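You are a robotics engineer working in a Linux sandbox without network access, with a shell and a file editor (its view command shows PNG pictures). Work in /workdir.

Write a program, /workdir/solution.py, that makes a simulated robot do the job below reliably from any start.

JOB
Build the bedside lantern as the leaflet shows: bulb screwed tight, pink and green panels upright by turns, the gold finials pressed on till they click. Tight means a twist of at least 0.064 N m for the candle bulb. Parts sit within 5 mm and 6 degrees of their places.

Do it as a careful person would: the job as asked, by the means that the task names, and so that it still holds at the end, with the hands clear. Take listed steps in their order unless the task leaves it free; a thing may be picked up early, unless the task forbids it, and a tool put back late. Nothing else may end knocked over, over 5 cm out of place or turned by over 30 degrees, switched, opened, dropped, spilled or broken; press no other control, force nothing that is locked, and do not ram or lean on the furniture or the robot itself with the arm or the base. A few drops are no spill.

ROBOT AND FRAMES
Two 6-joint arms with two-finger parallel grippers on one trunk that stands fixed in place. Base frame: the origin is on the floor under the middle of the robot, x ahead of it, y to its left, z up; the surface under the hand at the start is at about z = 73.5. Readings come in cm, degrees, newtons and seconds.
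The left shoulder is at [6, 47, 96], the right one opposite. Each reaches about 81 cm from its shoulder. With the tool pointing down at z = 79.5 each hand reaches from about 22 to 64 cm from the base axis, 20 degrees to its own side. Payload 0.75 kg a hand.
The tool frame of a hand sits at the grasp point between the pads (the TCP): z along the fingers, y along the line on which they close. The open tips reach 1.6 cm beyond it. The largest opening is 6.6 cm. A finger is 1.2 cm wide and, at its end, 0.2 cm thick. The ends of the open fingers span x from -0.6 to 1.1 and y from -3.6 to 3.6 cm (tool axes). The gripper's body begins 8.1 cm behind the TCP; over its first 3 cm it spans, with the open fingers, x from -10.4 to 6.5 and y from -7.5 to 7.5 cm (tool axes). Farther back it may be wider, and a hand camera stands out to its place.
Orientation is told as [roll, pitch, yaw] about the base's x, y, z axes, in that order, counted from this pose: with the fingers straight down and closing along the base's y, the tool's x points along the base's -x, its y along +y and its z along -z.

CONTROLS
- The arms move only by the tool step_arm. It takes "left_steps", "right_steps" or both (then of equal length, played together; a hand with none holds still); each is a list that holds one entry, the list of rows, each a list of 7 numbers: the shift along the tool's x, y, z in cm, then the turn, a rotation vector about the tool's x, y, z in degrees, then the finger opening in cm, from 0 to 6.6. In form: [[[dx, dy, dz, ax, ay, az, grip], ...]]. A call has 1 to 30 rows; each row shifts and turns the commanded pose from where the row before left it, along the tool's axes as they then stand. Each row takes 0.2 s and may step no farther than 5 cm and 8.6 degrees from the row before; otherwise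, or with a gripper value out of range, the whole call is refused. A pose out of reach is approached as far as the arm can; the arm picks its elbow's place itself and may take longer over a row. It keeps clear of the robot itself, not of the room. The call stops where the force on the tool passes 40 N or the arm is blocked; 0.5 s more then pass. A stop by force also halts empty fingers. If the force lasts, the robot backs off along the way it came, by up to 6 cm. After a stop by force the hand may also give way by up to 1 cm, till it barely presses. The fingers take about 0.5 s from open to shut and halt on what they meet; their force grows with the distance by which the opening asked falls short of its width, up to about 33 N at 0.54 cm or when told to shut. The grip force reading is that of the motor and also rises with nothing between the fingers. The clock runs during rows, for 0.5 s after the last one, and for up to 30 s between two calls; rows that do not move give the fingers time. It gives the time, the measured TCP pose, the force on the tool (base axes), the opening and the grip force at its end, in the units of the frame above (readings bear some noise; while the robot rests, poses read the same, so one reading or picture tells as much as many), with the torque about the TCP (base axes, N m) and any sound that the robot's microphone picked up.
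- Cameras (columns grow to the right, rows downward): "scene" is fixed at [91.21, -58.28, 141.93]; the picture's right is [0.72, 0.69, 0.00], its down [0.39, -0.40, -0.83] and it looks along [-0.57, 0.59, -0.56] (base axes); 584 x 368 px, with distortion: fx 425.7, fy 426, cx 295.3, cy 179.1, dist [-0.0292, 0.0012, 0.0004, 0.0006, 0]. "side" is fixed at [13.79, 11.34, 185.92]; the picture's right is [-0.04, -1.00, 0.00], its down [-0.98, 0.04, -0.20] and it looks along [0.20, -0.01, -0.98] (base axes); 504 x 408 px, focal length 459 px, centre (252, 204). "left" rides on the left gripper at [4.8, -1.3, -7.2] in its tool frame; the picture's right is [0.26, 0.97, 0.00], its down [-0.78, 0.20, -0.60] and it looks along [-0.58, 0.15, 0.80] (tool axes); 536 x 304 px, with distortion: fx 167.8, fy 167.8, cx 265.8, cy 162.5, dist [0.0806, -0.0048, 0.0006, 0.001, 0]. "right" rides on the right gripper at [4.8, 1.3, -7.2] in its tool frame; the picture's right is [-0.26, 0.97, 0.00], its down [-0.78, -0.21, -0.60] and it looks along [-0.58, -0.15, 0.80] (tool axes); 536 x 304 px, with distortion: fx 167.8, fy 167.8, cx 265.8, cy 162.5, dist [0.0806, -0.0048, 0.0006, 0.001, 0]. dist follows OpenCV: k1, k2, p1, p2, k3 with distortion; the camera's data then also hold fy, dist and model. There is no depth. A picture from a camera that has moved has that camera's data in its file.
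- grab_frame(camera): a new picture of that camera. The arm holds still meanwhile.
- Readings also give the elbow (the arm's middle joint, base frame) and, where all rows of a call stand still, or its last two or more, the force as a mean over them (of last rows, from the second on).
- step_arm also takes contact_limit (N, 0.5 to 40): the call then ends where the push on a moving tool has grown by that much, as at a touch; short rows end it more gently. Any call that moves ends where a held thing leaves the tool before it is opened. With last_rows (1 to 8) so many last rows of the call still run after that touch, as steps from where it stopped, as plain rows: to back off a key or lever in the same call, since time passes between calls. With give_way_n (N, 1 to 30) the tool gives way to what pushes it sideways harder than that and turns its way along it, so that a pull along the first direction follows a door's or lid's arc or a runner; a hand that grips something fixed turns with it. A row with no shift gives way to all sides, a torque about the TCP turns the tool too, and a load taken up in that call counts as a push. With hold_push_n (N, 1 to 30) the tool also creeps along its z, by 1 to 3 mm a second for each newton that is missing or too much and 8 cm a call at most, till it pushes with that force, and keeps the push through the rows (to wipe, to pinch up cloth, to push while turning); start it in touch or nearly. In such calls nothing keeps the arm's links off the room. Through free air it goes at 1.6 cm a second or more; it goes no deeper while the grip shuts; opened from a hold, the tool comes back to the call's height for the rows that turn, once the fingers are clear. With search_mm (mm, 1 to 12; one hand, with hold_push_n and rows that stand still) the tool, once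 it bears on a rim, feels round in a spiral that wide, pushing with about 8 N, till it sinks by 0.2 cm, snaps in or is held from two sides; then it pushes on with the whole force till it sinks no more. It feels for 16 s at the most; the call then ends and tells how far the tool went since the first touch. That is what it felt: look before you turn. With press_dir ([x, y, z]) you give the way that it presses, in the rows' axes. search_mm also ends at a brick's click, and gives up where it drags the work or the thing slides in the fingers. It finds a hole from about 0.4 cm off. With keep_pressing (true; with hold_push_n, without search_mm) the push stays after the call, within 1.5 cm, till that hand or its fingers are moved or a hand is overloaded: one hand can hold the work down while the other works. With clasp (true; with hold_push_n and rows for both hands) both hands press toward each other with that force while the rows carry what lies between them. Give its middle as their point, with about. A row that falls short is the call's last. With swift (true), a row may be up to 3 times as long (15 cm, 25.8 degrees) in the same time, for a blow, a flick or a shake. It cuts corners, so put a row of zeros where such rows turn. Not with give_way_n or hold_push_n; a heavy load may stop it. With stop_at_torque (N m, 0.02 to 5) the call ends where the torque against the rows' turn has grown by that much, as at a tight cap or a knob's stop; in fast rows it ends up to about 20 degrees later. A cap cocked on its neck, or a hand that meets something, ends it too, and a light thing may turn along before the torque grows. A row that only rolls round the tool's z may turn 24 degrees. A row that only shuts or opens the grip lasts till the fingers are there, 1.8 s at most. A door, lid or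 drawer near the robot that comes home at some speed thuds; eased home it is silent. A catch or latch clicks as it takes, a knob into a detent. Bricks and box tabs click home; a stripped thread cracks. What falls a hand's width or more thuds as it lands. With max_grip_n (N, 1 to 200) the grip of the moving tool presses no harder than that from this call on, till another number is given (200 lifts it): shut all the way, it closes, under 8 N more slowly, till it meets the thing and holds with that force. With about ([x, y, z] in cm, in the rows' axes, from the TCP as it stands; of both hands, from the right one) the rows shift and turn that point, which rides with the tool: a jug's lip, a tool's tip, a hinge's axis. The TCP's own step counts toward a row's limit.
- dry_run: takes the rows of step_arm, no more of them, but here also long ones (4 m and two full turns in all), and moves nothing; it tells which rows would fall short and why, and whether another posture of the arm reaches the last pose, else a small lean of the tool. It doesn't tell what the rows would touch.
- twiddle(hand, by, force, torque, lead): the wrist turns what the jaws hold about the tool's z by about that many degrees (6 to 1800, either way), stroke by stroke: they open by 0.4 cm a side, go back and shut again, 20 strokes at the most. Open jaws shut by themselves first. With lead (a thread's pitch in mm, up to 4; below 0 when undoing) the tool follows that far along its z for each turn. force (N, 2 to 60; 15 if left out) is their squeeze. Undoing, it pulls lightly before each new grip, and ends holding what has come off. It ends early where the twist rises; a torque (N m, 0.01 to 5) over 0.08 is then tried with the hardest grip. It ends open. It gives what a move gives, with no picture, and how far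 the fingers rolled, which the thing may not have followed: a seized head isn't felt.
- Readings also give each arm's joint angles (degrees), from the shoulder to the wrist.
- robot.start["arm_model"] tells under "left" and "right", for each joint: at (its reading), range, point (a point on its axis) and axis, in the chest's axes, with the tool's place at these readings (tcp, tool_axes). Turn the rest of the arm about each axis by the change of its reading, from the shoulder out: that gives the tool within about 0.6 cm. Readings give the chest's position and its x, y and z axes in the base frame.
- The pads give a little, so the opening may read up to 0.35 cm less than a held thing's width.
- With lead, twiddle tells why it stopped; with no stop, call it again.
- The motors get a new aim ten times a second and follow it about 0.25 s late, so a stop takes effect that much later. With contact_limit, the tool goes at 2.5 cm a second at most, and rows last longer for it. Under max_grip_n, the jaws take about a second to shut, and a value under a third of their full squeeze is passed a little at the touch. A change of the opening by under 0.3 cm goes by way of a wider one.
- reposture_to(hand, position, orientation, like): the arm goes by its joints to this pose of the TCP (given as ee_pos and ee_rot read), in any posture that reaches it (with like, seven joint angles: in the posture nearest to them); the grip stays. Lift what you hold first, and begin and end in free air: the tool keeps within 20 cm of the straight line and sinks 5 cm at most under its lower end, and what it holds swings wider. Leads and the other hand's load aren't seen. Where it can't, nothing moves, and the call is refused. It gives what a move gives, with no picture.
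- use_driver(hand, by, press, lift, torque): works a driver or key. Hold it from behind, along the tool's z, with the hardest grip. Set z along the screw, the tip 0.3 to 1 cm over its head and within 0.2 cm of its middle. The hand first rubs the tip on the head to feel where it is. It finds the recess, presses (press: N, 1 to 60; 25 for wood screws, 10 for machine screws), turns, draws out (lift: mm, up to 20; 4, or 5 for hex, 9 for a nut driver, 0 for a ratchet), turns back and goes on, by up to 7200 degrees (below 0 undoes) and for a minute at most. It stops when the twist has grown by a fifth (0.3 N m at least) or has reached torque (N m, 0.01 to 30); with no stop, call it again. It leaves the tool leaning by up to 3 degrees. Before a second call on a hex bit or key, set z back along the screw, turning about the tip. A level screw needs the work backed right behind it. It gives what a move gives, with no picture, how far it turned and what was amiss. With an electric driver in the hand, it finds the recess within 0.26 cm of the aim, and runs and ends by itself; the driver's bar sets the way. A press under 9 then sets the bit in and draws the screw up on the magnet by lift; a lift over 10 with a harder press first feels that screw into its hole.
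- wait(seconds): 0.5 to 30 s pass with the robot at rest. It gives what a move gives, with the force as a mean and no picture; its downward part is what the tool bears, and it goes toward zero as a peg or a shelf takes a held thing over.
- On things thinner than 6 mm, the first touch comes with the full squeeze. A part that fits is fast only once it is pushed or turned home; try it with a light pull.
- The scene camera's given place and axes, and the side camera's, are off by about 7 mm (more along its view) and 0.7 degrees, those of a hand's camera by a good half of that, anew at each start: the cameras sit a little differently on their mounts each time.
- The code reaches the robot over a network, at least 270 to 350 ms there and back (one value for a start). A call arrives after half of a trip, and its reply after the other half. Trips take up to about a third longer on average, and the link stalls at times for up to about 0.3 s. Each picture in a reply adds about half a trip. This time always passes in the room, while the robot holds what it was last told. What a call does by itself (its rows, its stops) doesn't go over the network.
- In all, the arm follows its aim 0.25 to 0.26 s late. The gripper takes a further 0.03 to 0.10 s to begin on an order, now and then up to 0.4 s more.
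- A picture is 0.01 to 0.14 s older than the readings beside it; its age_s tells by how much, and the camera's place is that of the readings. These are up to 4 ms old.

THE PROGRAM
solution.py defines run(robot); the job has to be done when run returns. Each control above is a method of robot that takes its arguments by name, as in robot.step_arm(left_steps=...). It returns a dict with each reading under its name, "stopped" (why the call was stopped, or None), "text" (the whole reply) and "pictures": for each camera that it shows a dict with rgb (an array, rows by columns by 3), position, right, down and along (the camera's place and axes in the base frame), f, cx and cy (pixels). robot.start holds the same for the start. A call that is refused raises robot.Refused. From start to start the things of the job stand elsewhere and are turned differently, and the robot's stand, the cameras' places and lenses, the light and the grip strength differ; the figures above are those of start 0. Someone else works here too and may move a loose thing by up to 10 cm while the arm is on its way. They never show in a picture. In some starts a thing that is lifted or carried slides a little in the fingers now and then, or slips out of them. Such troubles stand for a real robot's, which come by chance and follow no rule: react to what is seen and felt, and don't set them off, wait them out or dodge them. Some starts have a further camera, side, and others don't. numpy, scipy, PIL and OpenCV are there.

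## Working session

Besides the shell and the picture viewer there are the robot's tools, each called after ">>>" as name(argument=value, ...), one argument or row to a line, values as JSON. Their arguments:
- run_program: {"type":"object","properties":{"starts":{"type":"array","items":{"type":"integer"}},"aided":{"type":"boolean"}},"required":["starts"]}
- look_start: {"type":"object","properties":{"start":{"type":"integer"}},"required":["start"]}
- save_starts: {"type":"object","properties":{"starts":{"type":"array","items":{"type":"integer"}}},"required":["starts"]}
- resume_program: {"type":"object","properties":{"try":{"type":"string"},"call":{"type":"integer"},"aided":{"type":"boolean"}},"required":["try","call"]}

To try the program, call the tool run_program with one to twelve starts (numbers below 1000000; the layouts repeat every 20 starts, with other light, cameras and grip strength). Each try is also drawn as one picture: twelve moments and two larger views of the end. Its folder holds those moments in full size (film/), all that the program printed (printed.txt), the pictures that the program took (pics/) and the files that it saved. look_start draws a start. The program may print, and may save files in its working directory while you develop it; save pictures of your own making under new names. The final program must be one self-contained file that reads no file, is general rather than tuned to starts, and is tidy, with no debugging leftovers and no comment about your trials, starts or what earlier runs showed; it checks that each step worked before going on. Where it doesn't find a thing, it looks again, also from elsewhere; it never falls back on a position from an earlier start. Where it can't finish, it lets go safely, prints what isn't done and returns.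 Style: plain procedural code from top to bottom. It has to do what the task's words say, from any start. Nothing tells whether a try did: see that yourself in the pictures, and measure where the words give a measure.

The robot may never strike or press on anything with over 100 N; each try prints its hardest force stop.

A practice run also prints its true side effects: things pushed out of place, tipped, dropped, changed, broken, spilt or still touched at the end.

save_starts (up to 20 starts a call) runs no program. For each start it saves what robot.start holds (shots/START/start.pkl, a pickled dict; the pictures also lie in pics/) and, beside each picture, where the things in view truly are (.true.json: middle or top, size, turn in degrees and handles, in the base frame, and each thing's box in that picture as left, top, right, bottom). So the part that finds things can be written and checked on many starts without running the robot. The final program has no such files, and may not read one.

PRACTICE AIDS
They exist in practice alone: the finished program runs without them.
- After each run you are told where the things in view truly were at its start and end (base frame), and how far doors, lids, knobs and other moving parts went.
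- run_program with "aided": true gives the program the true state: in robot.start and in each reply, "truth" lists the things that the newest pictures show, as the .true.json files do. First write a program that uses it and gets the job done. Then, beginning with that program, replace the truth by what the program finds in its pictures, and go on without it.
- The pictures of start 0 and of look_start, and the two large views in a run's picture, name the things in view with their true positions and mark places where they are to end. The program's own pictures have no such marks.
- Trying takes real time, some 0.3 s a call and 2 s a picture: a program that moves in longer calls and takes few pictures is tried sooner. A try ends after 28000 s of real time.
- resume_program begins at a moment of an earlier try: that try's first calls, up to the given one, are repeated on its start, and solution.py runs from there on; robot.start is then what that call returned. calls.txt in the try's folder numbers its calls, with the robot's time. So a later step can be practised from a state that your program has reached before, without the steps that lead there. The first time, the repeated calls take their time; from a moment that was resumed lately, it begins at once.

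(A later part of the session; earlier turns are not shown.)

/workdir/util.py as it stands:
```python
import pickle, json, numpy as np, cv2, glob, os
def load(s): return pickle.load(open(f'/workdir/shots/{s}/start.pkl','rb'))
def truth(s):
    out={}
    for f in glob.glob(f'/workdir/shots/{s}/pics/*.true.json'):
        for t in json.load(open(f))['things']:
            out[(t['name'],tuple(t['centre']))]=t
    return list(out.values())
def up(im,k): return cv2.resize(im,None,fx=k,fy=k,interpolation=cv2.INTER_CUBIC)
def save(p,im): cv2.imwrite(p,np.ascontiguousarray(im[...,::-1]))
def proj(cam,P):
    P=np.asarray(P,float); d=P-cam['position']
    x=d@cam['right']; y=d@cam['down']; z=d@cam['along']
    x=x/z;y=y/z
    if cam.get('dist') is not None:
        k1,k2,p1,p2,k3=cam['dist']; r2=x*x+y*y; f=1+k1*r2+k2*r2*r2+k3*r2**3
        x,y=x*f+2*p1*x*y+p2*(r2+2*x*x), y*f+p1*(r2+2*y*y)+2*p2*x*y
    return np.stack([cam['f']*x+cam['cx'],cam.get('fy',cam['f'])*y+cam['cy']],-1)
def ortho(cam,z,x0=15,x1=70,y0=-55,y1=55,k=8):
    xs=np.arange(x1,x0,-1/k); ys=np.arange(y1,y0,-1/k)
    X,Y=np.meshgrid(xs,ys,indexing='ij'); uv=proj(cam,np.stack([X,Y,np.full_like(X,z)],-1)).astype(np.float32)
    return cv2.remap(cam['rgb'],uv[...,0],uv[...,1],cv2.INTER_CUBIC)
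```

View /workdir/v/o.png

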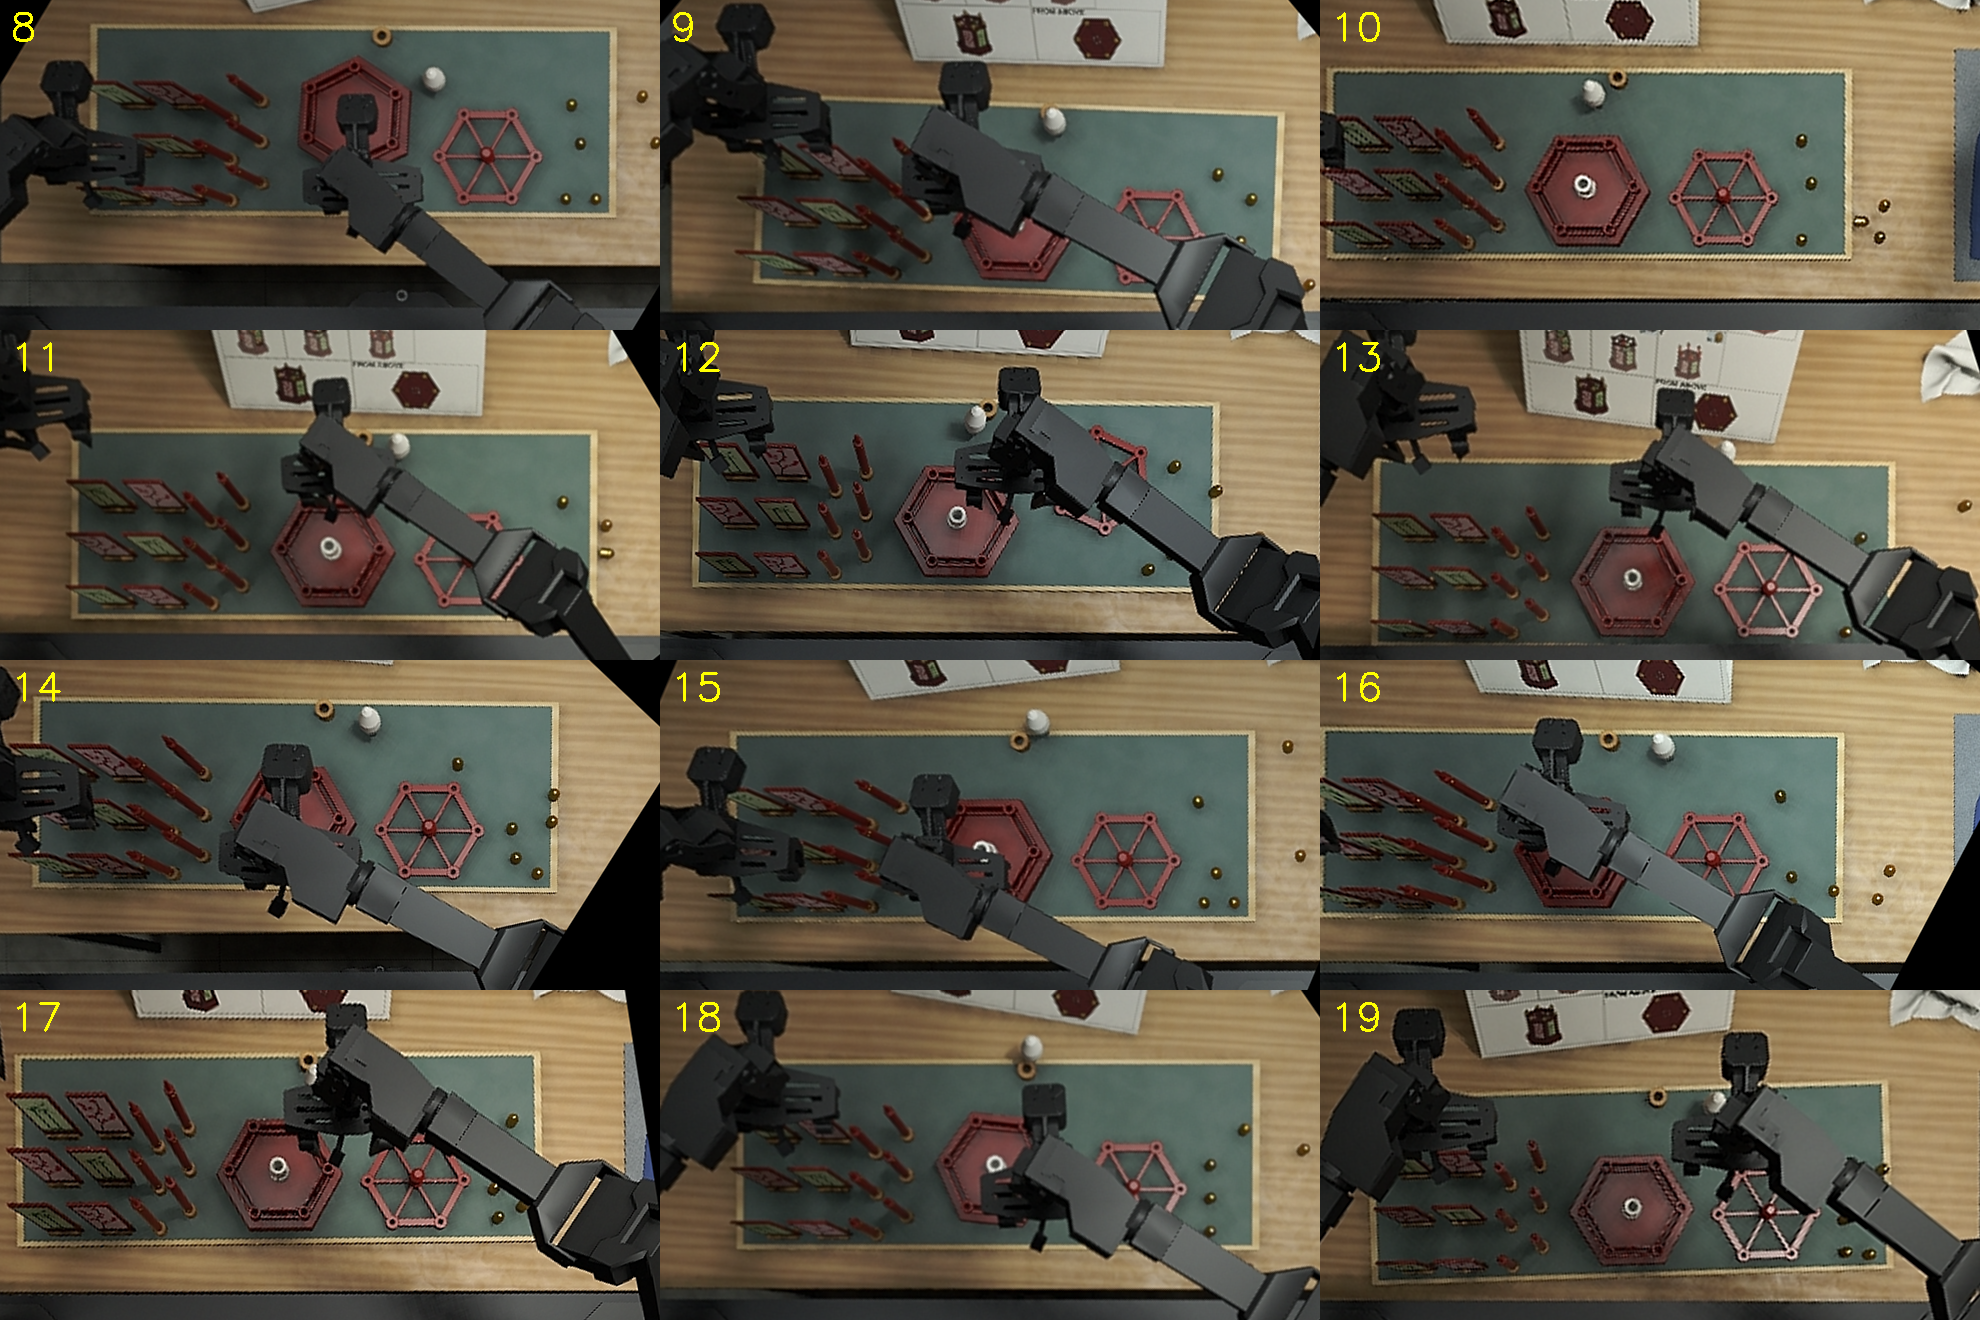

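View /workdir/v/o2.png

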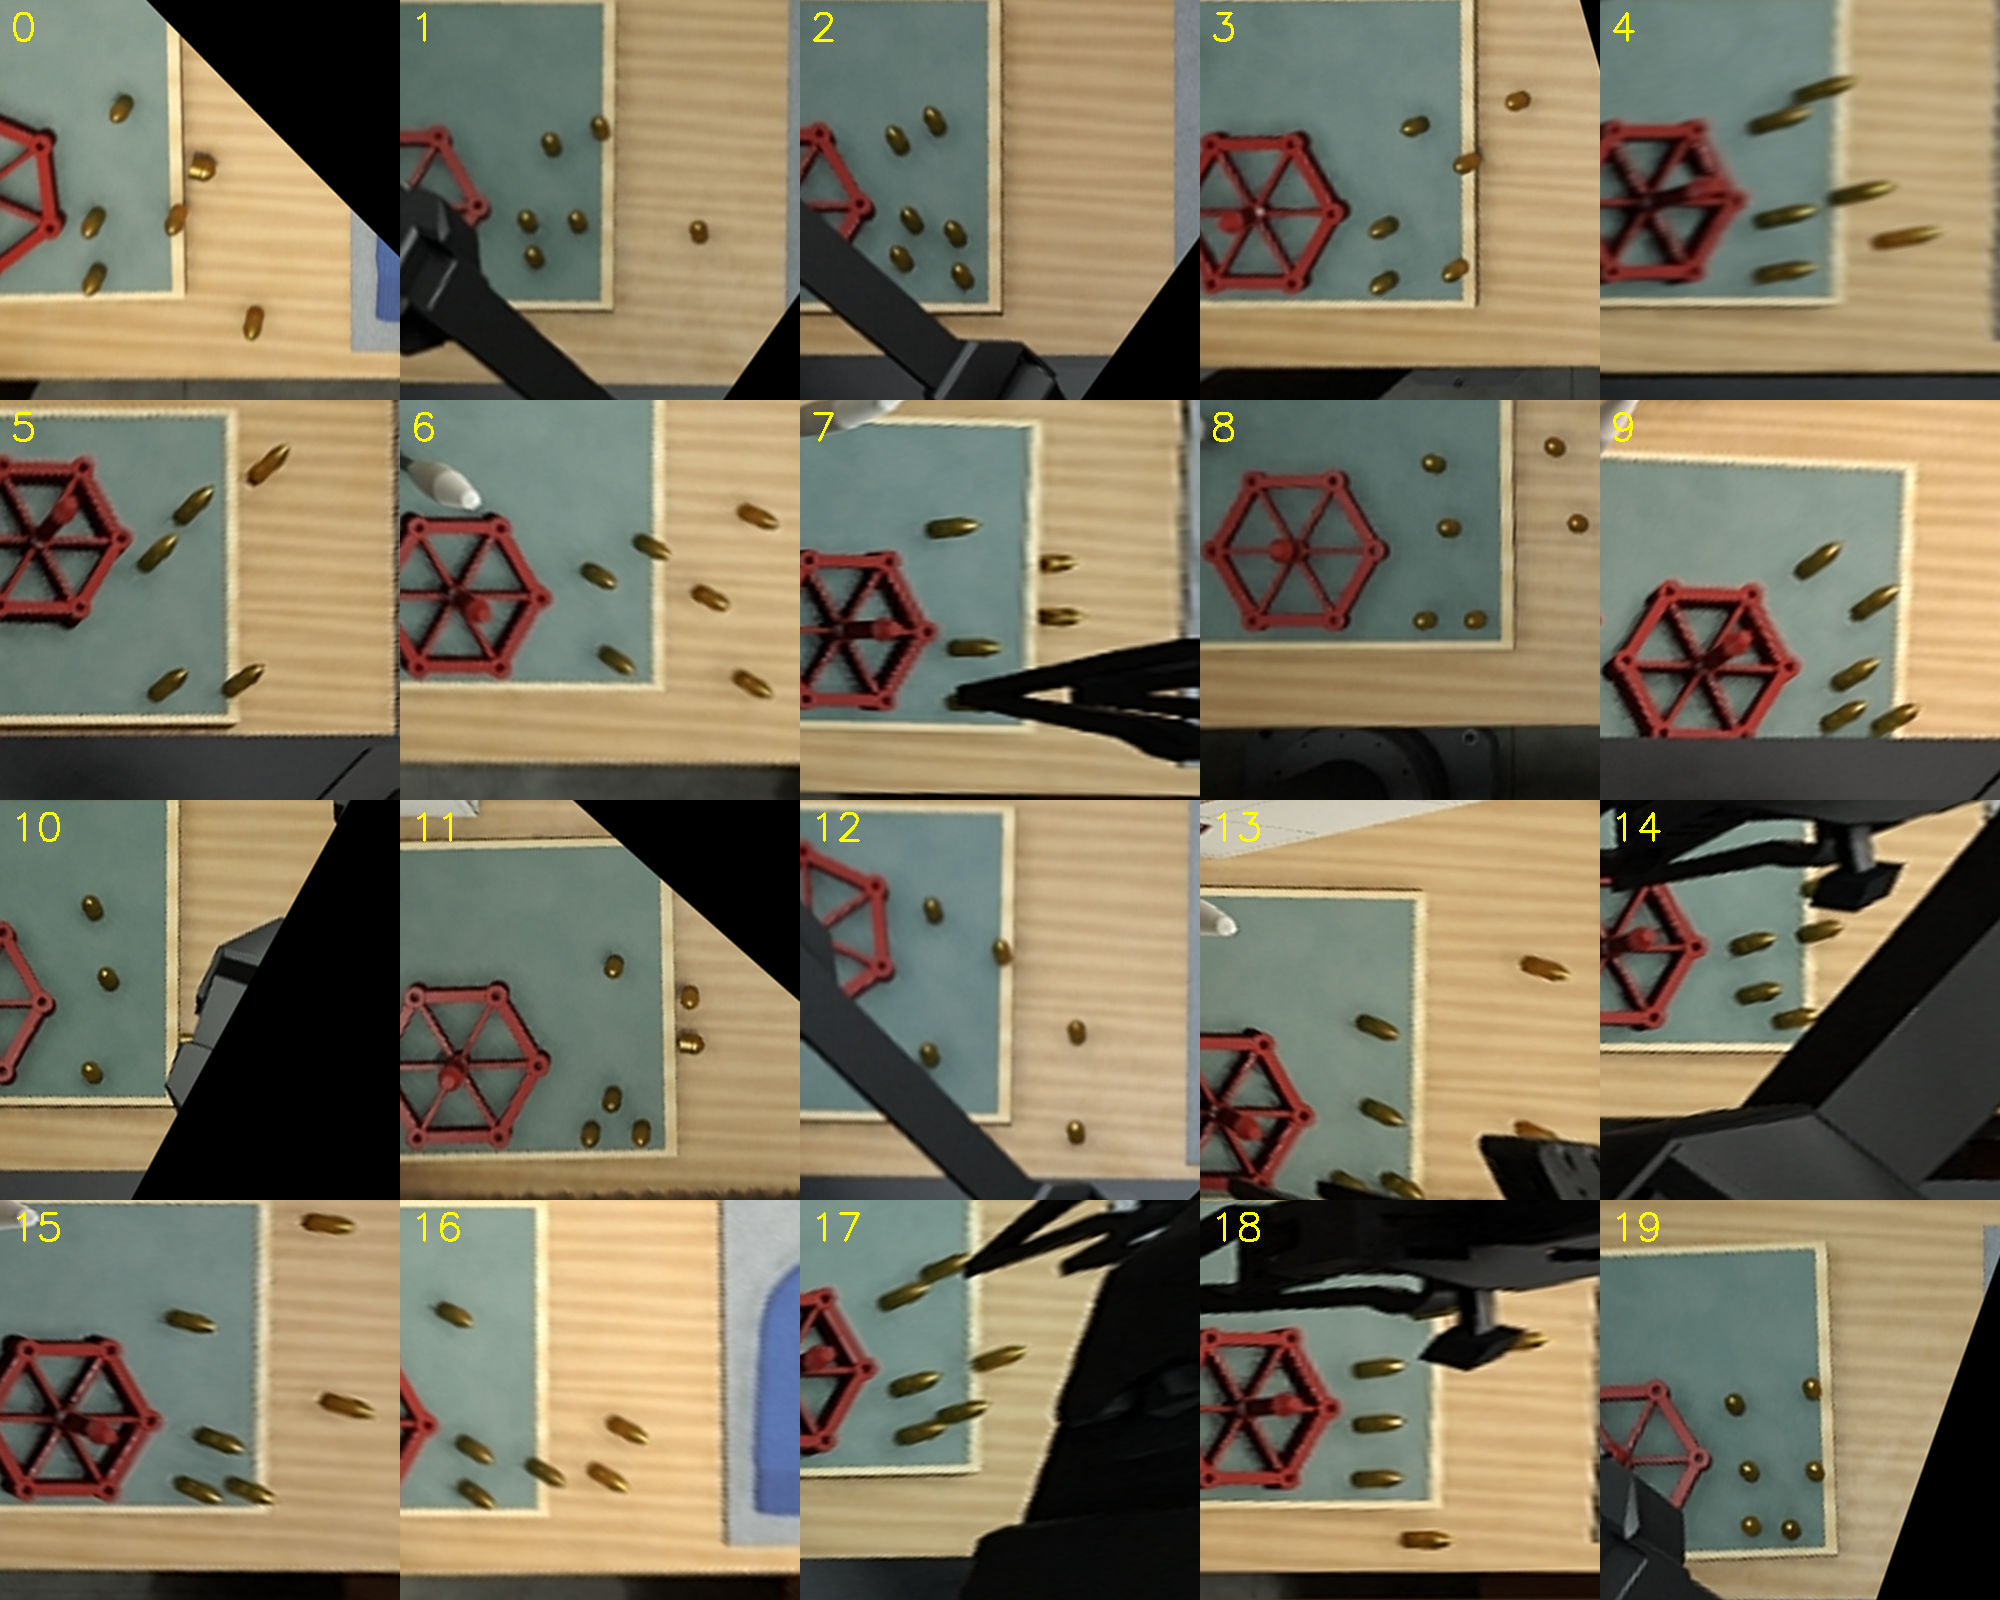

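```bash
cd /workdir
cat > head0.py <<'E'
import pickle, time
import numpy as np
from scipy.spatial.transform import Rotation as Rot
R0=np.diag([-1.,1.,-1.])
LOG=[]
def rot(rpy): return Rot.from_euler('xyz',rpy,degrees=True).as_matrix()@R0
class Rec:
    def __init__(s,robot): s.r=robot; s.last=robot.start; LOG.append(('start',{},robot.start))
    def __call__(s,name,**kw):
        t=time.time()
        try: out=getattr(s.r,name)(**kw)
        except s.r.Refused as e:
            print('REFUSED',name,e); raise
        LOG.append((name,kw,out))
        if 'left_ee_pos' in out: s.last=out
        s.dt=time.time()-t
        return out
    def dump(s): pickle.dump(LOG,open('log.pkl','wb'))
def rows_to(p,R,p2,R2,g,step=3.,ang=7.,hold=0):
    p2=np.array(p2,float)
    rv=Rot.from_matrix(R.T@R2).as_rotvec()
    n=int(max(1,np.ceil(np.linalg.norm(p2-p)/step),np.ceil(np.degrees(np.linalg.norm(rv))/ang)))
    rows=[];Rc=R.copy()
    for i in range(n):
        rows.append([*(Rc.T@(p2-p)/n),*np.degrees(rv/n),g]); Rc=Rc@Rot.from_rotvec(rv/n).as_matrix()
    rows+=[[0,0,0,0,0,0,g]]*hold
    return [[float(v) for v in r] for r in rows]
class Arm:
    def __init__(s,rec,side):
        s.c=rec;s.s=side;s.p,s.R=s.meas();s.g=6.6
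    def meas(s): return np.array(s.c.last[s.s+'_ee_pos']),rot(s.c.last[s.s+'_ee_rot'])
    def go(s,p,rpy,g=None,step=3.,ang=7.,hold=0,**kw):
        if g is not None: s.g=g
        R=rot(rpy) if np.ndim(rpy)==1 else rpy
        rows=rows_to(s.p,s.R,p,R,s.g,step,ang,hold)
        for i in range(0,len(rows),30):
            o=s.c('step_arm',**{s.s+'_steps':[rows[i:i+30]]},**kw)
        s.p,s.R=np.array(p,float),R
        print(s.s,'cmd',np.round(p,2),np.round(Rot.from_matrix(R@R0).as_euler('xyz',degrees=True),1),'->',o[s.s+'_ee_pos'],o[s.s+'_ee_rot'],'F',o[s.s+'_contact_force'],'op',o[s.s+'_opening'],'t',o['time'],o['stopped'],list(o.get('pictures',{})),'dt %.1f'%s.c.dt)
        return o
    def pic(s,cam=None):
        o=s.c('grab_frame',camera=cam or s.s); print('pic',len(LOG)-1,'dt %.1f'%s.c.dt); return o
E
cat head0.py > solution.py; cat >> solution.py <<'E'
def run(robot):
    c=Rec(robot); L=Arm(c,'left'); R=Arm(c,'right')
    try:
        print([a for a in dir(robot) if not a.startswith('_')])
        for i in range(3): o=R.go(R.p,R.R,hold=2)
        print(o['text']); print(o.keys())
        R.go([38,0,104],[0,0,0]); o=R.pic(); print(o['text']); print(o.keys())
        R.go([52,2,100],[0,-35,0]); R.pic()
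        R.go([58,12,100],[0,-25,0]); R.pic()
        R.go([58,-3,100],[0,-25,0]); R.pic()
        R.go([57,5,90],[0,-25,0]); R.pic()
        R.go([38,0,96],[0,0,0]); R.pic()
        for yaw in (0,60,120,-0,-60):
            a=np.radians(yaw)
            R.go([37.5-3*np.cos(a),-3*np.sin(a),86],[0,0,yaw]); R.pic()
        R.go([37.5,0,88],[0,25,0]); R.pic()
        R.go([30,0,81],[0,0,0]); R.pic()
        R.go([30,0,90],[0,0,0]); R.pic()
        R.go([33,-22,86],[0,0,0]); R.pic()
        R.go([28,-22,79],[0,0,0]); R.pic()
        R.go([30,-25,86],[0,0,0]);
        R.go([33,-38,86],[0,0,0]); R.pic()
        R.go([33,-38,79],[0,0,0]); R.pic()
        R.go([33,-38,95],[0,0,0]); R.pic()
        L.go([38,28,104],[0,0,0]); L.pic()
        L.go([30,28,96],[0,0,0]); L.pic()
        L.go([30,17,96],[0,0,0]); L.pic()
        L.go([38,22,96],[0,0,-90]); L.pic()
        L.go([38,5,100],[0,0,0]); L.pic()
        L.pic('side'); L.pic('scene')
    finally: c.dump()
E
```

```text
(no output)
```

>>> run_program(
  starts=[3],
  aided=true,
)

```text
start 3: the program ran to its end; ended at 70 s after 54 calls; force stops 0; side effects: none; picture: runs/002_start3/film.png
truly, at the start (base frame, cm): lantern base middle [37.5, 0.0, 77.1], turned -90.0 degrees; lantern post middle [45.5, 15.0, 82.4], turned -90.0 degrees; plum blossom panel middle [45.0, 27.2, 81.2], turned -90.0 degrees; lantern post middle [42.5, 20.0, 82.4], turned -90.0 degrees; bamboo panel middle [37.0, 27.2, 81.2], turned -90.0 degrees; lantern post middle [38.7, 15.0, 82.4], turned -90.0 degrees; plum blossom panel middle [29.0, 27.2, 81.2], turned -90.0 degrees; lantern post middle [35.7, 20.0, 82.4], turned -90.0 degrees; bamboo panel middle [45.0, 35.7, 81.2], turned -90.0 degrees; lantern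 post middle [31.9, 15.0, 82.4], turned -90.0 degrees; plum blossom panel middle [37.0, 35.7, 81.2], turned -90.0 degrees; lantern post middle [28.9, 20.0, 82.4], turned -90.0 degrees; bamboo panel middle [29.0, 35.7, 81.2], turned -90.0 degrees; lantern crown middle [36.5, -22.5, 76.4], turned -90.0 degrees; gold finial middle [29.5, -35.5, 75.6], turned -90.0 degrees; gold finial middle [35.0, -35.5, 75.6], turned -90.0 degrees
truly, at the end (base frame, cm): lantern base middle [37.5, 0.0, 77.1], turned -90.0 degrees; lantern post middle [45.5, 15.0, 82.4], turned -90.0 degrees; plum blossom panel middle [45.0, 27.2, 81.2], turned -90.0 degrees; lantern post middle [42.5, 20.0, 82.4], turned -90.0 degrees; bamboo panel middle [37.0, 27.2, 81.2], turned -90.0 degrees; lantern post middle [38.7, 15.0, 82.4], turned -90.0 degrees; plum blossom panel middle [29.0, 27.2, 81.2], turned -90.0 degrees; lantern post middle [35.7, 20.0, 82.4], turned -90.0 degrees; bamboo panel middle [45.0, 35.7, 81.2], turned -90.0 degrees; lantern post middle [31.9, 15.0, 82.4], turned -90.0 degrees; plum blossom panel middle [37.0, 35.7, 81.2], turned -90.0 degrees; lantern post middle [28.9, 20.0, 82.4], turned -90.0 degrees; bamboo panel middle [29.0, 35.7, 81.2], turned -90.0 degrees; lantern crown middle [36.5, -22.5, 76.4], turned -90.0 degrees; gold finial middle [29.5, -35.5, 75.6], turned -90.0 degrees; gold finial middle [35.0, -35.5, 75.6], turned -90.0 degrees
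0.4] F [2.8, 5.8, -3.7] op 6.59 t 22.4 None [] dt 1.8
pic 19 dt 1.2
right cmd [39.  -2.6 86. ] [  0.   0. 120.] -> [32.14, -14.7, 84.2] [-8.4, 4.8, 119.5] F [-3.2, -5.6, 1.7] op 6.59 t 25.6 None [] dt 2.1
pic 21 dt 0.9
right cmd [34.5 -0.  86. ] [0. 0. 0.] -> [28.08, -11.98, 83.66] [0.4, -9.7, 0.2] F [0.7, 1.9, 1.9] op 6.59 t 30.5 None [] dt 2.7
pic 23 dt 1.3
right cmd [36.   2.6 86. ] [  0.   0. -60.] -> [29.31, -9.66, 83.72] [8.4, -4.8, -59.9] F [-3.1, -6.4, 0.7] op 6.59 t 33.6 None [] dt 2.0
pic 25 dt 1.4
right cmd [37.5  0.  88. ] [ 0. 25.  0.] -> [30.27, -12.08, 85.92] [0.2, 15.3, 0.1] F [-4.8, -5.6, -0.1] op 6.59 t 36.9 None [] dt 1.9
pic 27 dt 1.3
right cmd [30  0 81] [0. 0. 0.] -> [24.45, -11.8, 77.7] [0.3, -9.3, -0.1] F [2.3, 3.1, -0.4] op 6.59 t 39.0 None [] dt 1.4
pic 29 dt 1.0
right cmd [30  0 90] [0. 0. 0.] -> [22.81, -12.46, 85.74] [-1.0, -9.1, 0.1] F [0.4, 0.0, -4.0] op 6.59 t 41.0 None [] dt 1.1
pic 31 dt 0.9
right cmd [ 33 -22  86] [0. 0. 0.] -> [26.51, -33.74, 83.11] [0.1, -9.3, 0.0] F [4.1, 3.5, -1.9] op 6.59 t 43.9 None [] dt 1.6
pic 33 dt 1.3
right cmd [ 28 -22  79] [0. 0. 0.] -> [23.98, -33.68, 77.79] [0.7, -10.0, -0.5] F [1.7, 1.8, 2.2] op 6.59 t 45.9 None [] dt 1.0
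pic 35 dt 0.9
right cmd [ 30 -25  86] [0. 0. 0.] -> [23.93, -36.96, 84.28] [0.1, -9.0, 0.2] F [-0.3, 1.0, -4.9] op 6.59 t 48.0 None [] dt 1.2
right cmd [ 33 -38  86] [0. 0. 0.] -> [27.04, -49.61, 84.89] [0.8, -9.4, 0.1] F [-4.1, 0.4, 0.0] op 6.59 t 49.8 None [] dt 1.4
pic 38 dt 1.3
right cmd [ 33 -38  79] [0. 0. 0.] -> [28.62, -49.64, 78.41] [0.9, -9.5, 0.0] F [-0.4, -0.4, 3.2] op 6.59 t 51.8 None [] dt 1.1
pic 40 dt 0.9
right cmd [ 33 -38  95] [0. 0. 0.] -> [25.66, -49.58, 93.35] [1.1, -8.7, 0.1] F [-0.2, 0.9, -3.7] op 6.59 t 54.3 None [] dt 1.7
pic 42 dt 1.0
left cmd [ 38  28 104] [0. 0. 0.] -> [38.0, 28.06, 103.24] [0.5, 1.1, -0.1] F [0.4, -0.8, -3.6] op 6.61 t 56.0 None [] dt 0.9
pic 44 dt 1.2
left cmd [30 28 96] [0. 0. 0.] -> [30.15, 27.81, 95.9] [0.2, 0.4, -0.1] F [5.2, -3.8, 0.6] op 6.61 t 58.2 None [] dt 1.1
pic 46 dt 0.8
left cmd [30 17 96] [0. 0. 0.] -> [29.83, 17.14, 95.99] [0.1, -0.1, -0.2] F [-4.7, 5.7, -1.4] op 6.61 t 60.3 None [] dt 1.1
pic 48 dt 0.8
left cmd [38 22 96] [  0.   0. -90.] -> [37.96, 22.15, 96.1] [0.0, 0.0, -89.9] F [-5.4, 4.3, -2.0] op 6.61 t 64.2 None [] dt 2.1
pic 50 dt 1.3
left cmd [ 38   5 100] [0. 0. 0.] -> [38.08, 5.13, 100.1] [0.2, -0.3, -0.2] F [-7.7, 11.1, -3.4] op 6.61 t 68.2 None [] dt 2.3
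pic 52 dt 0.9
pic 53 dt 0.7
pic 54 dt 1.0
```

```bash
cd /workdir; ls runs/002_start3 runs/002_start3/pics | head -60; head -c 6000 runs/002_start3/printed.txt; head -20 runs/002_start3/calls.txt
```

```text
runs/002_start3:
calls.txt
film
film.png
log.pkl
pics
printed.txt
solution.py

runs/002_start3/pics:
000_left.json
000_left.png
000_right.json
000_right.png
000_scene.json
000_scene.png
000_side.json
000_side.png
006_right.json
006_right.png
008_right.json
008_right.png
010_right.json
010_right.png
013_right.json
013_right.png
015_right.json
015_right.png
017_right.json
017_right.png
020_right.json
020_right.png
022_right.json
022_right.png
025_right.json
025_right.png
028_right.json
028_right.png
030_right.json
030_right.png
033_right.json
033_right.png
035_right.json
035_right.png
037_right.json
037_right.png
040_right.json
040_right.png
042_right.json
042_right.png
046_right.json
046_right.png
048_right.json
048_right.png
050_right.json
050_right.png
053_left.json
053_left.png
055_left.json
055_left.png
['Refused', 'start']
right cmd [ 28.09  -6.53 107.05] [-0.8  0.5  0.3] -> [28.09, -6.52, 107.05] [-0.8, 0.5, 0.3] F [1.1, 1.8, 1.7] op 6.59 t 1.3 None [] dt 1.0
right cmd [ 28.09  -6.53 107.05] [-0.8  0.5  0.3] -> [28.09, -6.52, 107.05] [-0.8, 0.5, 0.3] F [1.8, 1.1, 1.6] op 6.59 t 2.7 None [] dt 1.1
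right cmd [ 28.09  -6.53 107.05] [-0.8  0.5  0.3] -> [28.09, -6.52, 107.05] [-0.8, 0.5, 0.3] F [0.5, 0.5, 0.3] op 6.59 t 4.1 None [] dt 0.9
time: 4.1
left_ee_pos: [38.97, 27.49, 98.65]
left_ee_rot: [0.2, 0.9, -0.1]
left_contact_force: [0.4, -1.4, 0.0]
left_mean force: [1.32, -1.08, 0.96]
left_moment: [0.09, 0.04, 0.01]
left_opening: 6.61
left_grasp_force: 0.0
left_joint angles: [30.4, 6.6, 0.0, 95.9, 0.4, 78.5, 30.2]
left_elbow: [14.01, 42.23, 124.95]
right_ee_pos: [28.09, -6.52, 107.05]
right_ee_rot: [-0.8, 0.5, 0.3]
right_contact_force: [0.5, 0.5, 0.3]
right_mean force: [0.73, 1.43, 1.03]
right_moment: [-0.13, 0.06, 0.0]
right_opening: 6.59
right_grasp_force: 0.0
right_joint angles: [61.4, 22.5, 0.0, 56.8, 0.1, 101.6, 61.1]
right_elbow: [14.25, -32.18, 121.13]
right joints allow a turn about the tool's z of: [110.0, -230.0]
chest position: [0.0, -0.0, 96.0]
chest axes: [[1.0, 0.0, 0.0], [0.0, 1.0, 0.0], [0.0, 0.0, 1.0]]
dict_keys(['stopped', 'text', 'time', 'left_ee_pos', 'left_ee_rot', 'left_contact_force', 'left_mean force', 'left_moment', 'left_opening', 'left_grasp_force', 'left_joint angles', 'left_elbow', 'right_ee_pos', 'right_ee_rot', 'right_contact_force', 'right_mean force', 'right_moment', 'right_opening', 'right_grasp_force', 'right_joint angles', 'right_elbow', "right joints allow a turn about the tool's z of", 'chest position', 'chest axes', 'truth', 'pictures'])
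right cmd [ 38   0 104] [0. 0. 0.] -> [34.49, -2.28, 105.11] [-0.1, 0.2, -0.1] F [-3.9, -6.2, -2.0] op 6.59 t 5.8 None [] dt 1.6
pic 5 dt 1.5
taken
dict_keys(['stopped', 'text', 'taken', 'truth', 'pictures'])
right cmd [ 52   2 100] [  0. -35.   0.] -> [48.34, -0.19, 100.52] [-0.5, -33.8, 0.4] F [-2.4, -3.9, -0.7] op 6.59 t 8.1 None [] dt 1.7
pic 7 dt 1.0
right cmd [ 58  12 100] [  0. -25.   0.] -> [48.62, 0.12, 100.88] [0.1, -34.4, 0.1] F [-5.8, -8.8, -1.2] op 6.59 t 9.6 None [] dt 1.2
pic 9 dt 1.0
right cmd [ 58  -3 100] [  0. -25.   0.] -> [48.86, -14.97, 100.38] [-0.6, -33.7, 0.1] F [6.8, 7.6, 1.0] op 6.59 t 12.1 None [] dt 1.5
pic 11 dt 1.2
right cmd [57  5 90] [  0. -25.   0.] -> [49.17, -7.31, 91.11] [-0.2, -34.0, 0.1] F [-6.5, -7.2, 0.2] op 6.59 t 14.4 None [] dt 1.2
pic 13 dt 0.9
right cmd [38  0 96] [0. 0. 0.] -> [29.87, -11.78, 93.3] [-0.3, -9.6, 0.3] F [4.3, 6.9, -1.9] op 6.59 t 17.1 None [] dt 1.6
pic 15 dt 0.9
right cmd [34.5 -0.  86. ] [0. 0. 0.] -> [27.83, -11.83, 83.92] [0.5, -9.9, -0.1] F [0.6, 1.1, 2.3] op 6.59 t 19.2 None [] dt 1.5
pic 17 dt 0.9
right cmd [36.  -2.6 86. ] [ 0.  0. 60.] -> [29.26, -14.65, 83.09] [-8.4, -4.1, 60.4] F [2.8, 5.8, -3.7] op 6.59 t 22.4 None [] dt 1.8
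pic 19 dt 1.2
right cmd [39.  -2.6 86. ] [  0.   0. 120.] -> [32.14, -14.7, 84.2] [-8.4, 4.8, 119.5] F [-3.2, -5.6, 1.7] op 6.59 t 25.6 None [] dt 2.1
pic 21 dt 0.9
right cmd [34.5 -0.  86. ] [0. 0. 0.] -> [28.08, -11.98, 83.66] [0.4, -9.7, 0.2] F [0.7, 1.9, 1.9] op 6.59 t 30.5 None [] dt 2.7
pic 23 dt 1.3
right cmd [36.   2.6 86. ] [  0.   0. -60.] -> [29.31, -9.66, 83.72] [8.4, -4.8, -59.9] F [-3.1, -6.4, 0.7] op 6.59 t 33.6 None [] dt 2.0
pic 25 dt 1.4
right cmd [37.5  0.  88. ] [ 0. 25.  0.] -> [30.27, -12.08, 85.92] [0.2, 15.3, 0.1] F [-4.8, -5.6, -0.1] op 6.59 t 36.9 None [] dt 1.9
pic 27 dt 1.3
right cmd [30  0 81] [0. 0. 0.] -> [24.45, -11.8, 77.7] [0.3, -9.3, -0.1] F [2.3, 3.1, -0.4] op 6.59 t 39.0 None [] dt 1.4
pic 29 dt 1.0
right cmd [30  0 90] [0. 0. 0.] -> [22.81, -12.46, 85.74] [-1.0, -9.1, 0.1] F [0.4, 0.0, -4.0] op 6.59 t 41.0 None [] dt 1.1
pic 31 dt 0.9
right cmd [ 33 -22  86] [0. 0. 0.] -> [26.51, -33.74, 83.11] [0.1, -9.3, 0.0] F [4.1, 3.5, -1.9] op 6.59 t 43.9 None [] dt 1.6
pic 33 dt 1.3
right cmd [ 28 -22  79] [0. 0. 0.] -> [23.98, -33.68, 77.79] [0.7, -10.0, -0.5] F [1.7, 1.8, 2.2] op 6.59 t 45.9 None [] dt 1.0
pic 35 dt 0.9
right cmd [ 30 -25  86] [0. 0. 0.] -> [23.93, -36.96, 84.28] [0.1, -9.0, 0.2] F [-0.3, 1.0, -4.9] op 6.59 t 48.0 None [] dt 1.2
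right cmd [ 33 -38  86] [0. 0. 0.] -> [27.04, -49.61, 84.89] [0.8, -9.4, 0.1] F [-4.1, 0.4, 0.0] op 6.59 t 49.8 None [] dt 1.4
pic 38 dt 1.3
right cmd [ 33 -38  79] [0. 0. 0.] -> [28.62, -49.64, 78.41] [0.9, -9.5, 0.0] F [-0.4, -0.4, 3.2] op 6.59 t 51.8 None [] dt 1.1
pic 40 dt 0.9
right cmd [ 33 -38  95] [0. 0. 0.] -> [25.66, -49.58, 93.35] [1.1, -8.7, 0.1] F [-0.2, 0.9, -3.7] op 6.59 t 54.3 None [] dt 1.7
pic 42 dt 1.0
left cmd [ 38  28 104] [0. 0. 0.] -> [38.0, 28.06, 103.24] [0.5, 1.1, -0.1] F [0.4, -0.8, -3.6] op 6.61 t 56.0 None [] dt 0.9
pic 44 dt 1.2
left cmd [30 28 96] [0. 0. 0.] -> [30.15, 27.81, 95.9] [0.2, 0.4, -0.1] F [5.2, -3.8, 0.6] op 6.61 t 58.2 None [] dt 1.1
pic 46 dt 0.8
left cmd [30 17 96] [0. 0. 0.] -> [29.83, 17.14, 95.99] [0.1, -0.1, -0.2] F [-4.7, 5.7, -1.4] op 6.61 t 60.3 None [] dt 1.1
pic 48 dt 0.8
left cmd [38 22 96] [  0.   0. -90.] -> [37.96, 22.15, 96.1] [0.0, 0.0, -89.9] F [-5.4, 4.3, -2.0] op 6.61 t 64.2 None [] dt 2.1
pic 50 dt 1.3
left cmd [ 38   5 100] [0. 0. 0.] -> [38.08, 5.13, 100.1] [0.2, -0.3, -0.2] F [-7.7, 11.1, -3.4] op 6.61 t 68.2 None [] dt 2.3
pic 52 dt 0.9
pic 53 dt 0.7
pic 54 dt 1.0
1 1.3 s step_arm
2 2.7 s step_arm
3 4.1 s step_arm
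4 5.8 s step_arm
5 6.1 s grab_frame
6 8.1 s step_arm
7 8.4 s grab_frame
8 9.6 s step_arm
9 10.0 s grab_frame
10 12.1 s step_arm
11 12.4 s grab_frame
12 14.4 s step_arm
13 14.7 s grab_frame
14 17.1 s step_arm
15 17.5 s grab_frame
16 19.2 s step_arm
17 19.6 s grab_frame
18 22.4 s step_arm
19 22.8 s grab_frame
20 25.6 s step_arm
```

```bash
cd /workdir; python3 -c "
import pickle
L=pickle.load(open('runs/002_start3/log.pkl','rb'))
for i in (4,8):
    print(i,L[i][2]['text'][:1800]); print([k for k in L[i][2]])
print(L[5][2]['pictures']['right'].keys(), L[5][2]['text'])
seen=set()
for n,k,o in L:
    for t in o.get('truth',[]) or []:
        key=(t['name'],tuple(t.get('centre',[])))
        if key not in seen: seen.add(key); print(t)
"; sed -n 1,80p $(python3 -c "import robot_link;print(robot_link.__file__)") | head -0
```

```text
4 time: 5.8
left_ee_pos: [39.01, 27.56, 98.65]
left_ee_rot: [0.4, 0.8, -0.1]
left_contact_force: [-1.7, 0.4, -0.9]
left_moment: [-0.12, -0.07, 0.01]
left_opening: 6.61
left_grasp_force: 0.0
left_joint angles: [30.4, 6.6, 0.0, 95.9, 0.1, 78.5, 30.3]
left_elbow: [14.01, 42.23, 124.95]
right_ee_pos: [34.49, -2.28, 105.11]
right_ee_rot: [-0.1, 0.2, -0.1]
right_contact_force: [-3.9, -6.2, -2.0]
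right_moment: [0.14, -0.09, -0.02]
right_opening: 6.59
right_grasp_force: 0.0
right_joint angles: [57.5, 47.7, 0.0, 16.1, 0.1, 116.5, 57.6]
right_elbow: [20.29, -24.87, 111.6]
right hand out of reach, approached as far as the arm can: row 4 (row 4: the arm is stretched; short by 1.8 cm and 0.0 degrees)
right joints allow a turn about the tool's z of: [110.0, -230.0]
chest position: [0.0, -0.0, 96.0]
chest axes: [[1.0, 0.0, 0.0], [0.0, 1.0, 0.0], [0.0, 0.0, 1.0]]
['stopped', 'text', 'time', 'left_ee_pos', 'left_ee_rot', 'left_contact_force', 'left_moment', 'left_opening', 'left_grasp_force', 'left_joint angles', 'left_elbow', 'right_ee_pos', 'right_ee_rot', 'right_contact_force', 'right_moment', 'right_opening', 'right_grasp_force', 'right_joint angles', 'right_elbow', 'right hand out of reach, approached as far as the arm can', "right joints allow a turn about the tool's z of", 'chest position', 'chest axes', 'truth', 'pictures']
8 time: 9.6
left_ee_pos: [39.02, 27.55, 98.67]
left_ee_rot: [0.4, 0.8, -0.1]
left_contact_force: [-1.3, 0.9, -0.5]
left_moment: [-0.1, -0.03, 0.05]
left_opening: 6.61
left_grasp_force: 0.1
left_joint angles: [30.5, 6.6, 0.0, 95.9, 0.1, 78.5, 30.3]
left_elbow: [14.01, 42.23, 124.95]
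right_ee_pos: [48.62, 0.12, 100.88]
right_ee_rot: [0.1, -34.4, 0.1]
right_contact_force: [-5.8, -8.8, -1.2]
right_moment: [0.13, -0.1, 0.09]
right_opening: 6.59
right_grasp_force: 0.0
right_joint angles: [56.3, 54.4, 0.0, 18.7, -27.9, 86.5, 52.7]
right_elbow: [21.16, -23.93, 108.67]
right hand out of reach, approached as far as the arm can: row 1 (row 1: the arm is stretched; short by 2.6 cm and 2.0 degrees)
right joints allow a turn about the tool's z of: [120.0, -220.0]
chest position: [0.0, -0.0, 96.0]
chest axes: [[1.0, 0.0, 0.0], [0.0, 1.0, 0.0], [0.0, 0.0, 1.0]]
['stopped', 'text', 'time', 'left_ee_pos', 'left_ee_rot', 'left_contact_force', 'left_moment', 'left_opening', 'left_grasp_force', 'left_joint angles', 'left_elbow', 'right_ee_pos', 'right_ee_rot', 'right_contact_force', 'right_moment', 'right_opening', 'right_grasp_force', 'right_joint angles', 'right_elbow', 'right hand out of reach, approached as far as the arm can', "right joints allow a turn about the tool's z of", 'chest position', 'chest axes', 'truth', 'pictures']
dict_keys(['position', 'right', 'down', 'along', 'f', 'cx', 'cy', 'fy', 'dist', 'model', 'age_s', 'rgb']) taken
{'name': 'lantern base', 'centre': [37.5, 0.0, 77.1], 'size': [20.8, 18.0, 5.4], 'yaw': -90.0, 'tilt': 0, 'foot_top_z': [74.4, 79.8]}
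{'name': 'lantern post', 'centre': [45.5, 15.0, 82.4], 'size': [1.5, 1.5, 16.1], 'yaw': -90.0, 'tilt': 0, 'foot_top_z': [74.4, 90.5]}
{'name': 'plum blossom panel', 'centre': [45.0, 27.2, 81.2], 'size': [6.0, 0.5, 13.6], 'yaw': -90.0, 'tilt': 0, 'foot_top_z': [74.4, 88.0]}
{'name': 'lantern post', 'centre': [42.5, 20.0, 82.4], 'size': [1.5, 1.5, 16.1], 'yaw': -90.0, 'tilt': 0, 'foot_top_z': [74.4, 90.5]}
{'name': 'bamboo panel', 'centre': [37.0, 27.2, 81.2], 'size': [6.0, 0.5, 13.6], 'yaw': -90.0, 'tilt': 0, 'foot_top_z': [74.4, 88.0]}
{'name': 'lantern post', 'centre': [38.7, 15.0, 82.4], 'size': [1.5, 1.5, 16.1], 'yaw': -90.0, 'tilt': 0, 'foot_top_z': [74.4, 90.5]}
{'name': 'plum blossom panel', 'centre': [29.0, 27.2, 81.2], 'size': [6.0, 0.5, 13.6], 'yaw': -90.0, 'tilt': 0, 'foot_top_z': [74.4, 88.0]}
{'name': 'lantern post', 'centre': [35.7, 20.0, 82.4], 'size': [1.5, 1.5, 16.1], 'yaw': -90.0, 'tilt': 0, 'foot_top_z': [74.4, 90.5]}
{'name': 'bamboo panel', 'centre': [45.0, 35.7, 81.2], 'size': [6.0, 0.5, 13.6], 'yaw': -90.0, 'tilt': 0, 'foot_top_z': [74.4, 88.0]}
{'name': 'lantern post', 'centre': [31.9, 15.0, 82.4], 'size': [1.5, 1.5, 16.1], 'yaw': -90.0, 'tilt': 0, 'foot_top_z': [74.4, 90.5]}
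{'name': 'plum blossom panel', 'centre': [37.0, 35.7, 81.2], 'size': [6.0, 0.5, 13.6], 'yaw': -90.0, 'tilt': 0, 'foot_top_z': [74.4, 88.0]}
{'name': 'lantern post', 'centre': [28.9, 20.0, 82.4], 'size': [1.5, 1.5, 16.1], 'yaw': -90.0, 'tilt': 0, 'foot_top_z': [74.4, 90.5]}
{'name': 'bamboo panel', 'centre': [29.0, 35.7, 81.2], 'size': [6.0, 0.5, 13.6], 'yaw': -90.0, 'tilt': 0, 'foot_top_z': [74.4, 88.0]}
{'name': 'lantern crown', 'centre': [36.5, -22.5, 76.4], 'size': [18.2, 16.1, 4.0], 'yaw': -90.0, 'tilt': 0, 'foot_top_z': [74.4, 78.4]}
{'name': 'gold finial', 'centre': [29.5, -35.5, 75.6], 'size': [1.9, 1.9, 2.4], 'yaw': -90.0, 'tilt': 0, 'foot_top_z': [74.4, 76.8]}
{'name': 'gold finial', 'centre': [35.0, -35.5, 75.6], 'size': [1.9, 1.9, 2.4], 'yaw': -90.0, 'tilt': 0, 'foot_top_z': [74.4, 76.8]}
```

```bash
cd /workdir; cat >> util.py <<'E'
def log(r): return pickle.load(open(glob.glob(f'/workdir/runs/{r}*/log.pkl')[0],'rb'))
def pic(L,i):
    return list(L[i][2]['pictures'].values())[0]
def sheet(ims,n,p,labels=None):
    ims=[np.ascontiguousarray(i) for i in ims]
    if labels is not None:
        for i,l in zip(ims,labels): cv2.putText(i,str(l),(5,22),0,.7,(255,255,0),2)
    while len(ims)%n: ims.append(np.zeros_like(ims[0]))
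    save(p,np.vstack([np.hstack(ims[i:i+n]) for i in range(0,len(ims),n)]))
E
python3 -c "
from util import *
L=log('002')
ids=[7,13,17,29,33,38,40,46,48,52]
sheet([pic(L,i)['rgb'].copy() for i in ids],3,'v/a.png',ids)
"
```

```text
(no output)
```

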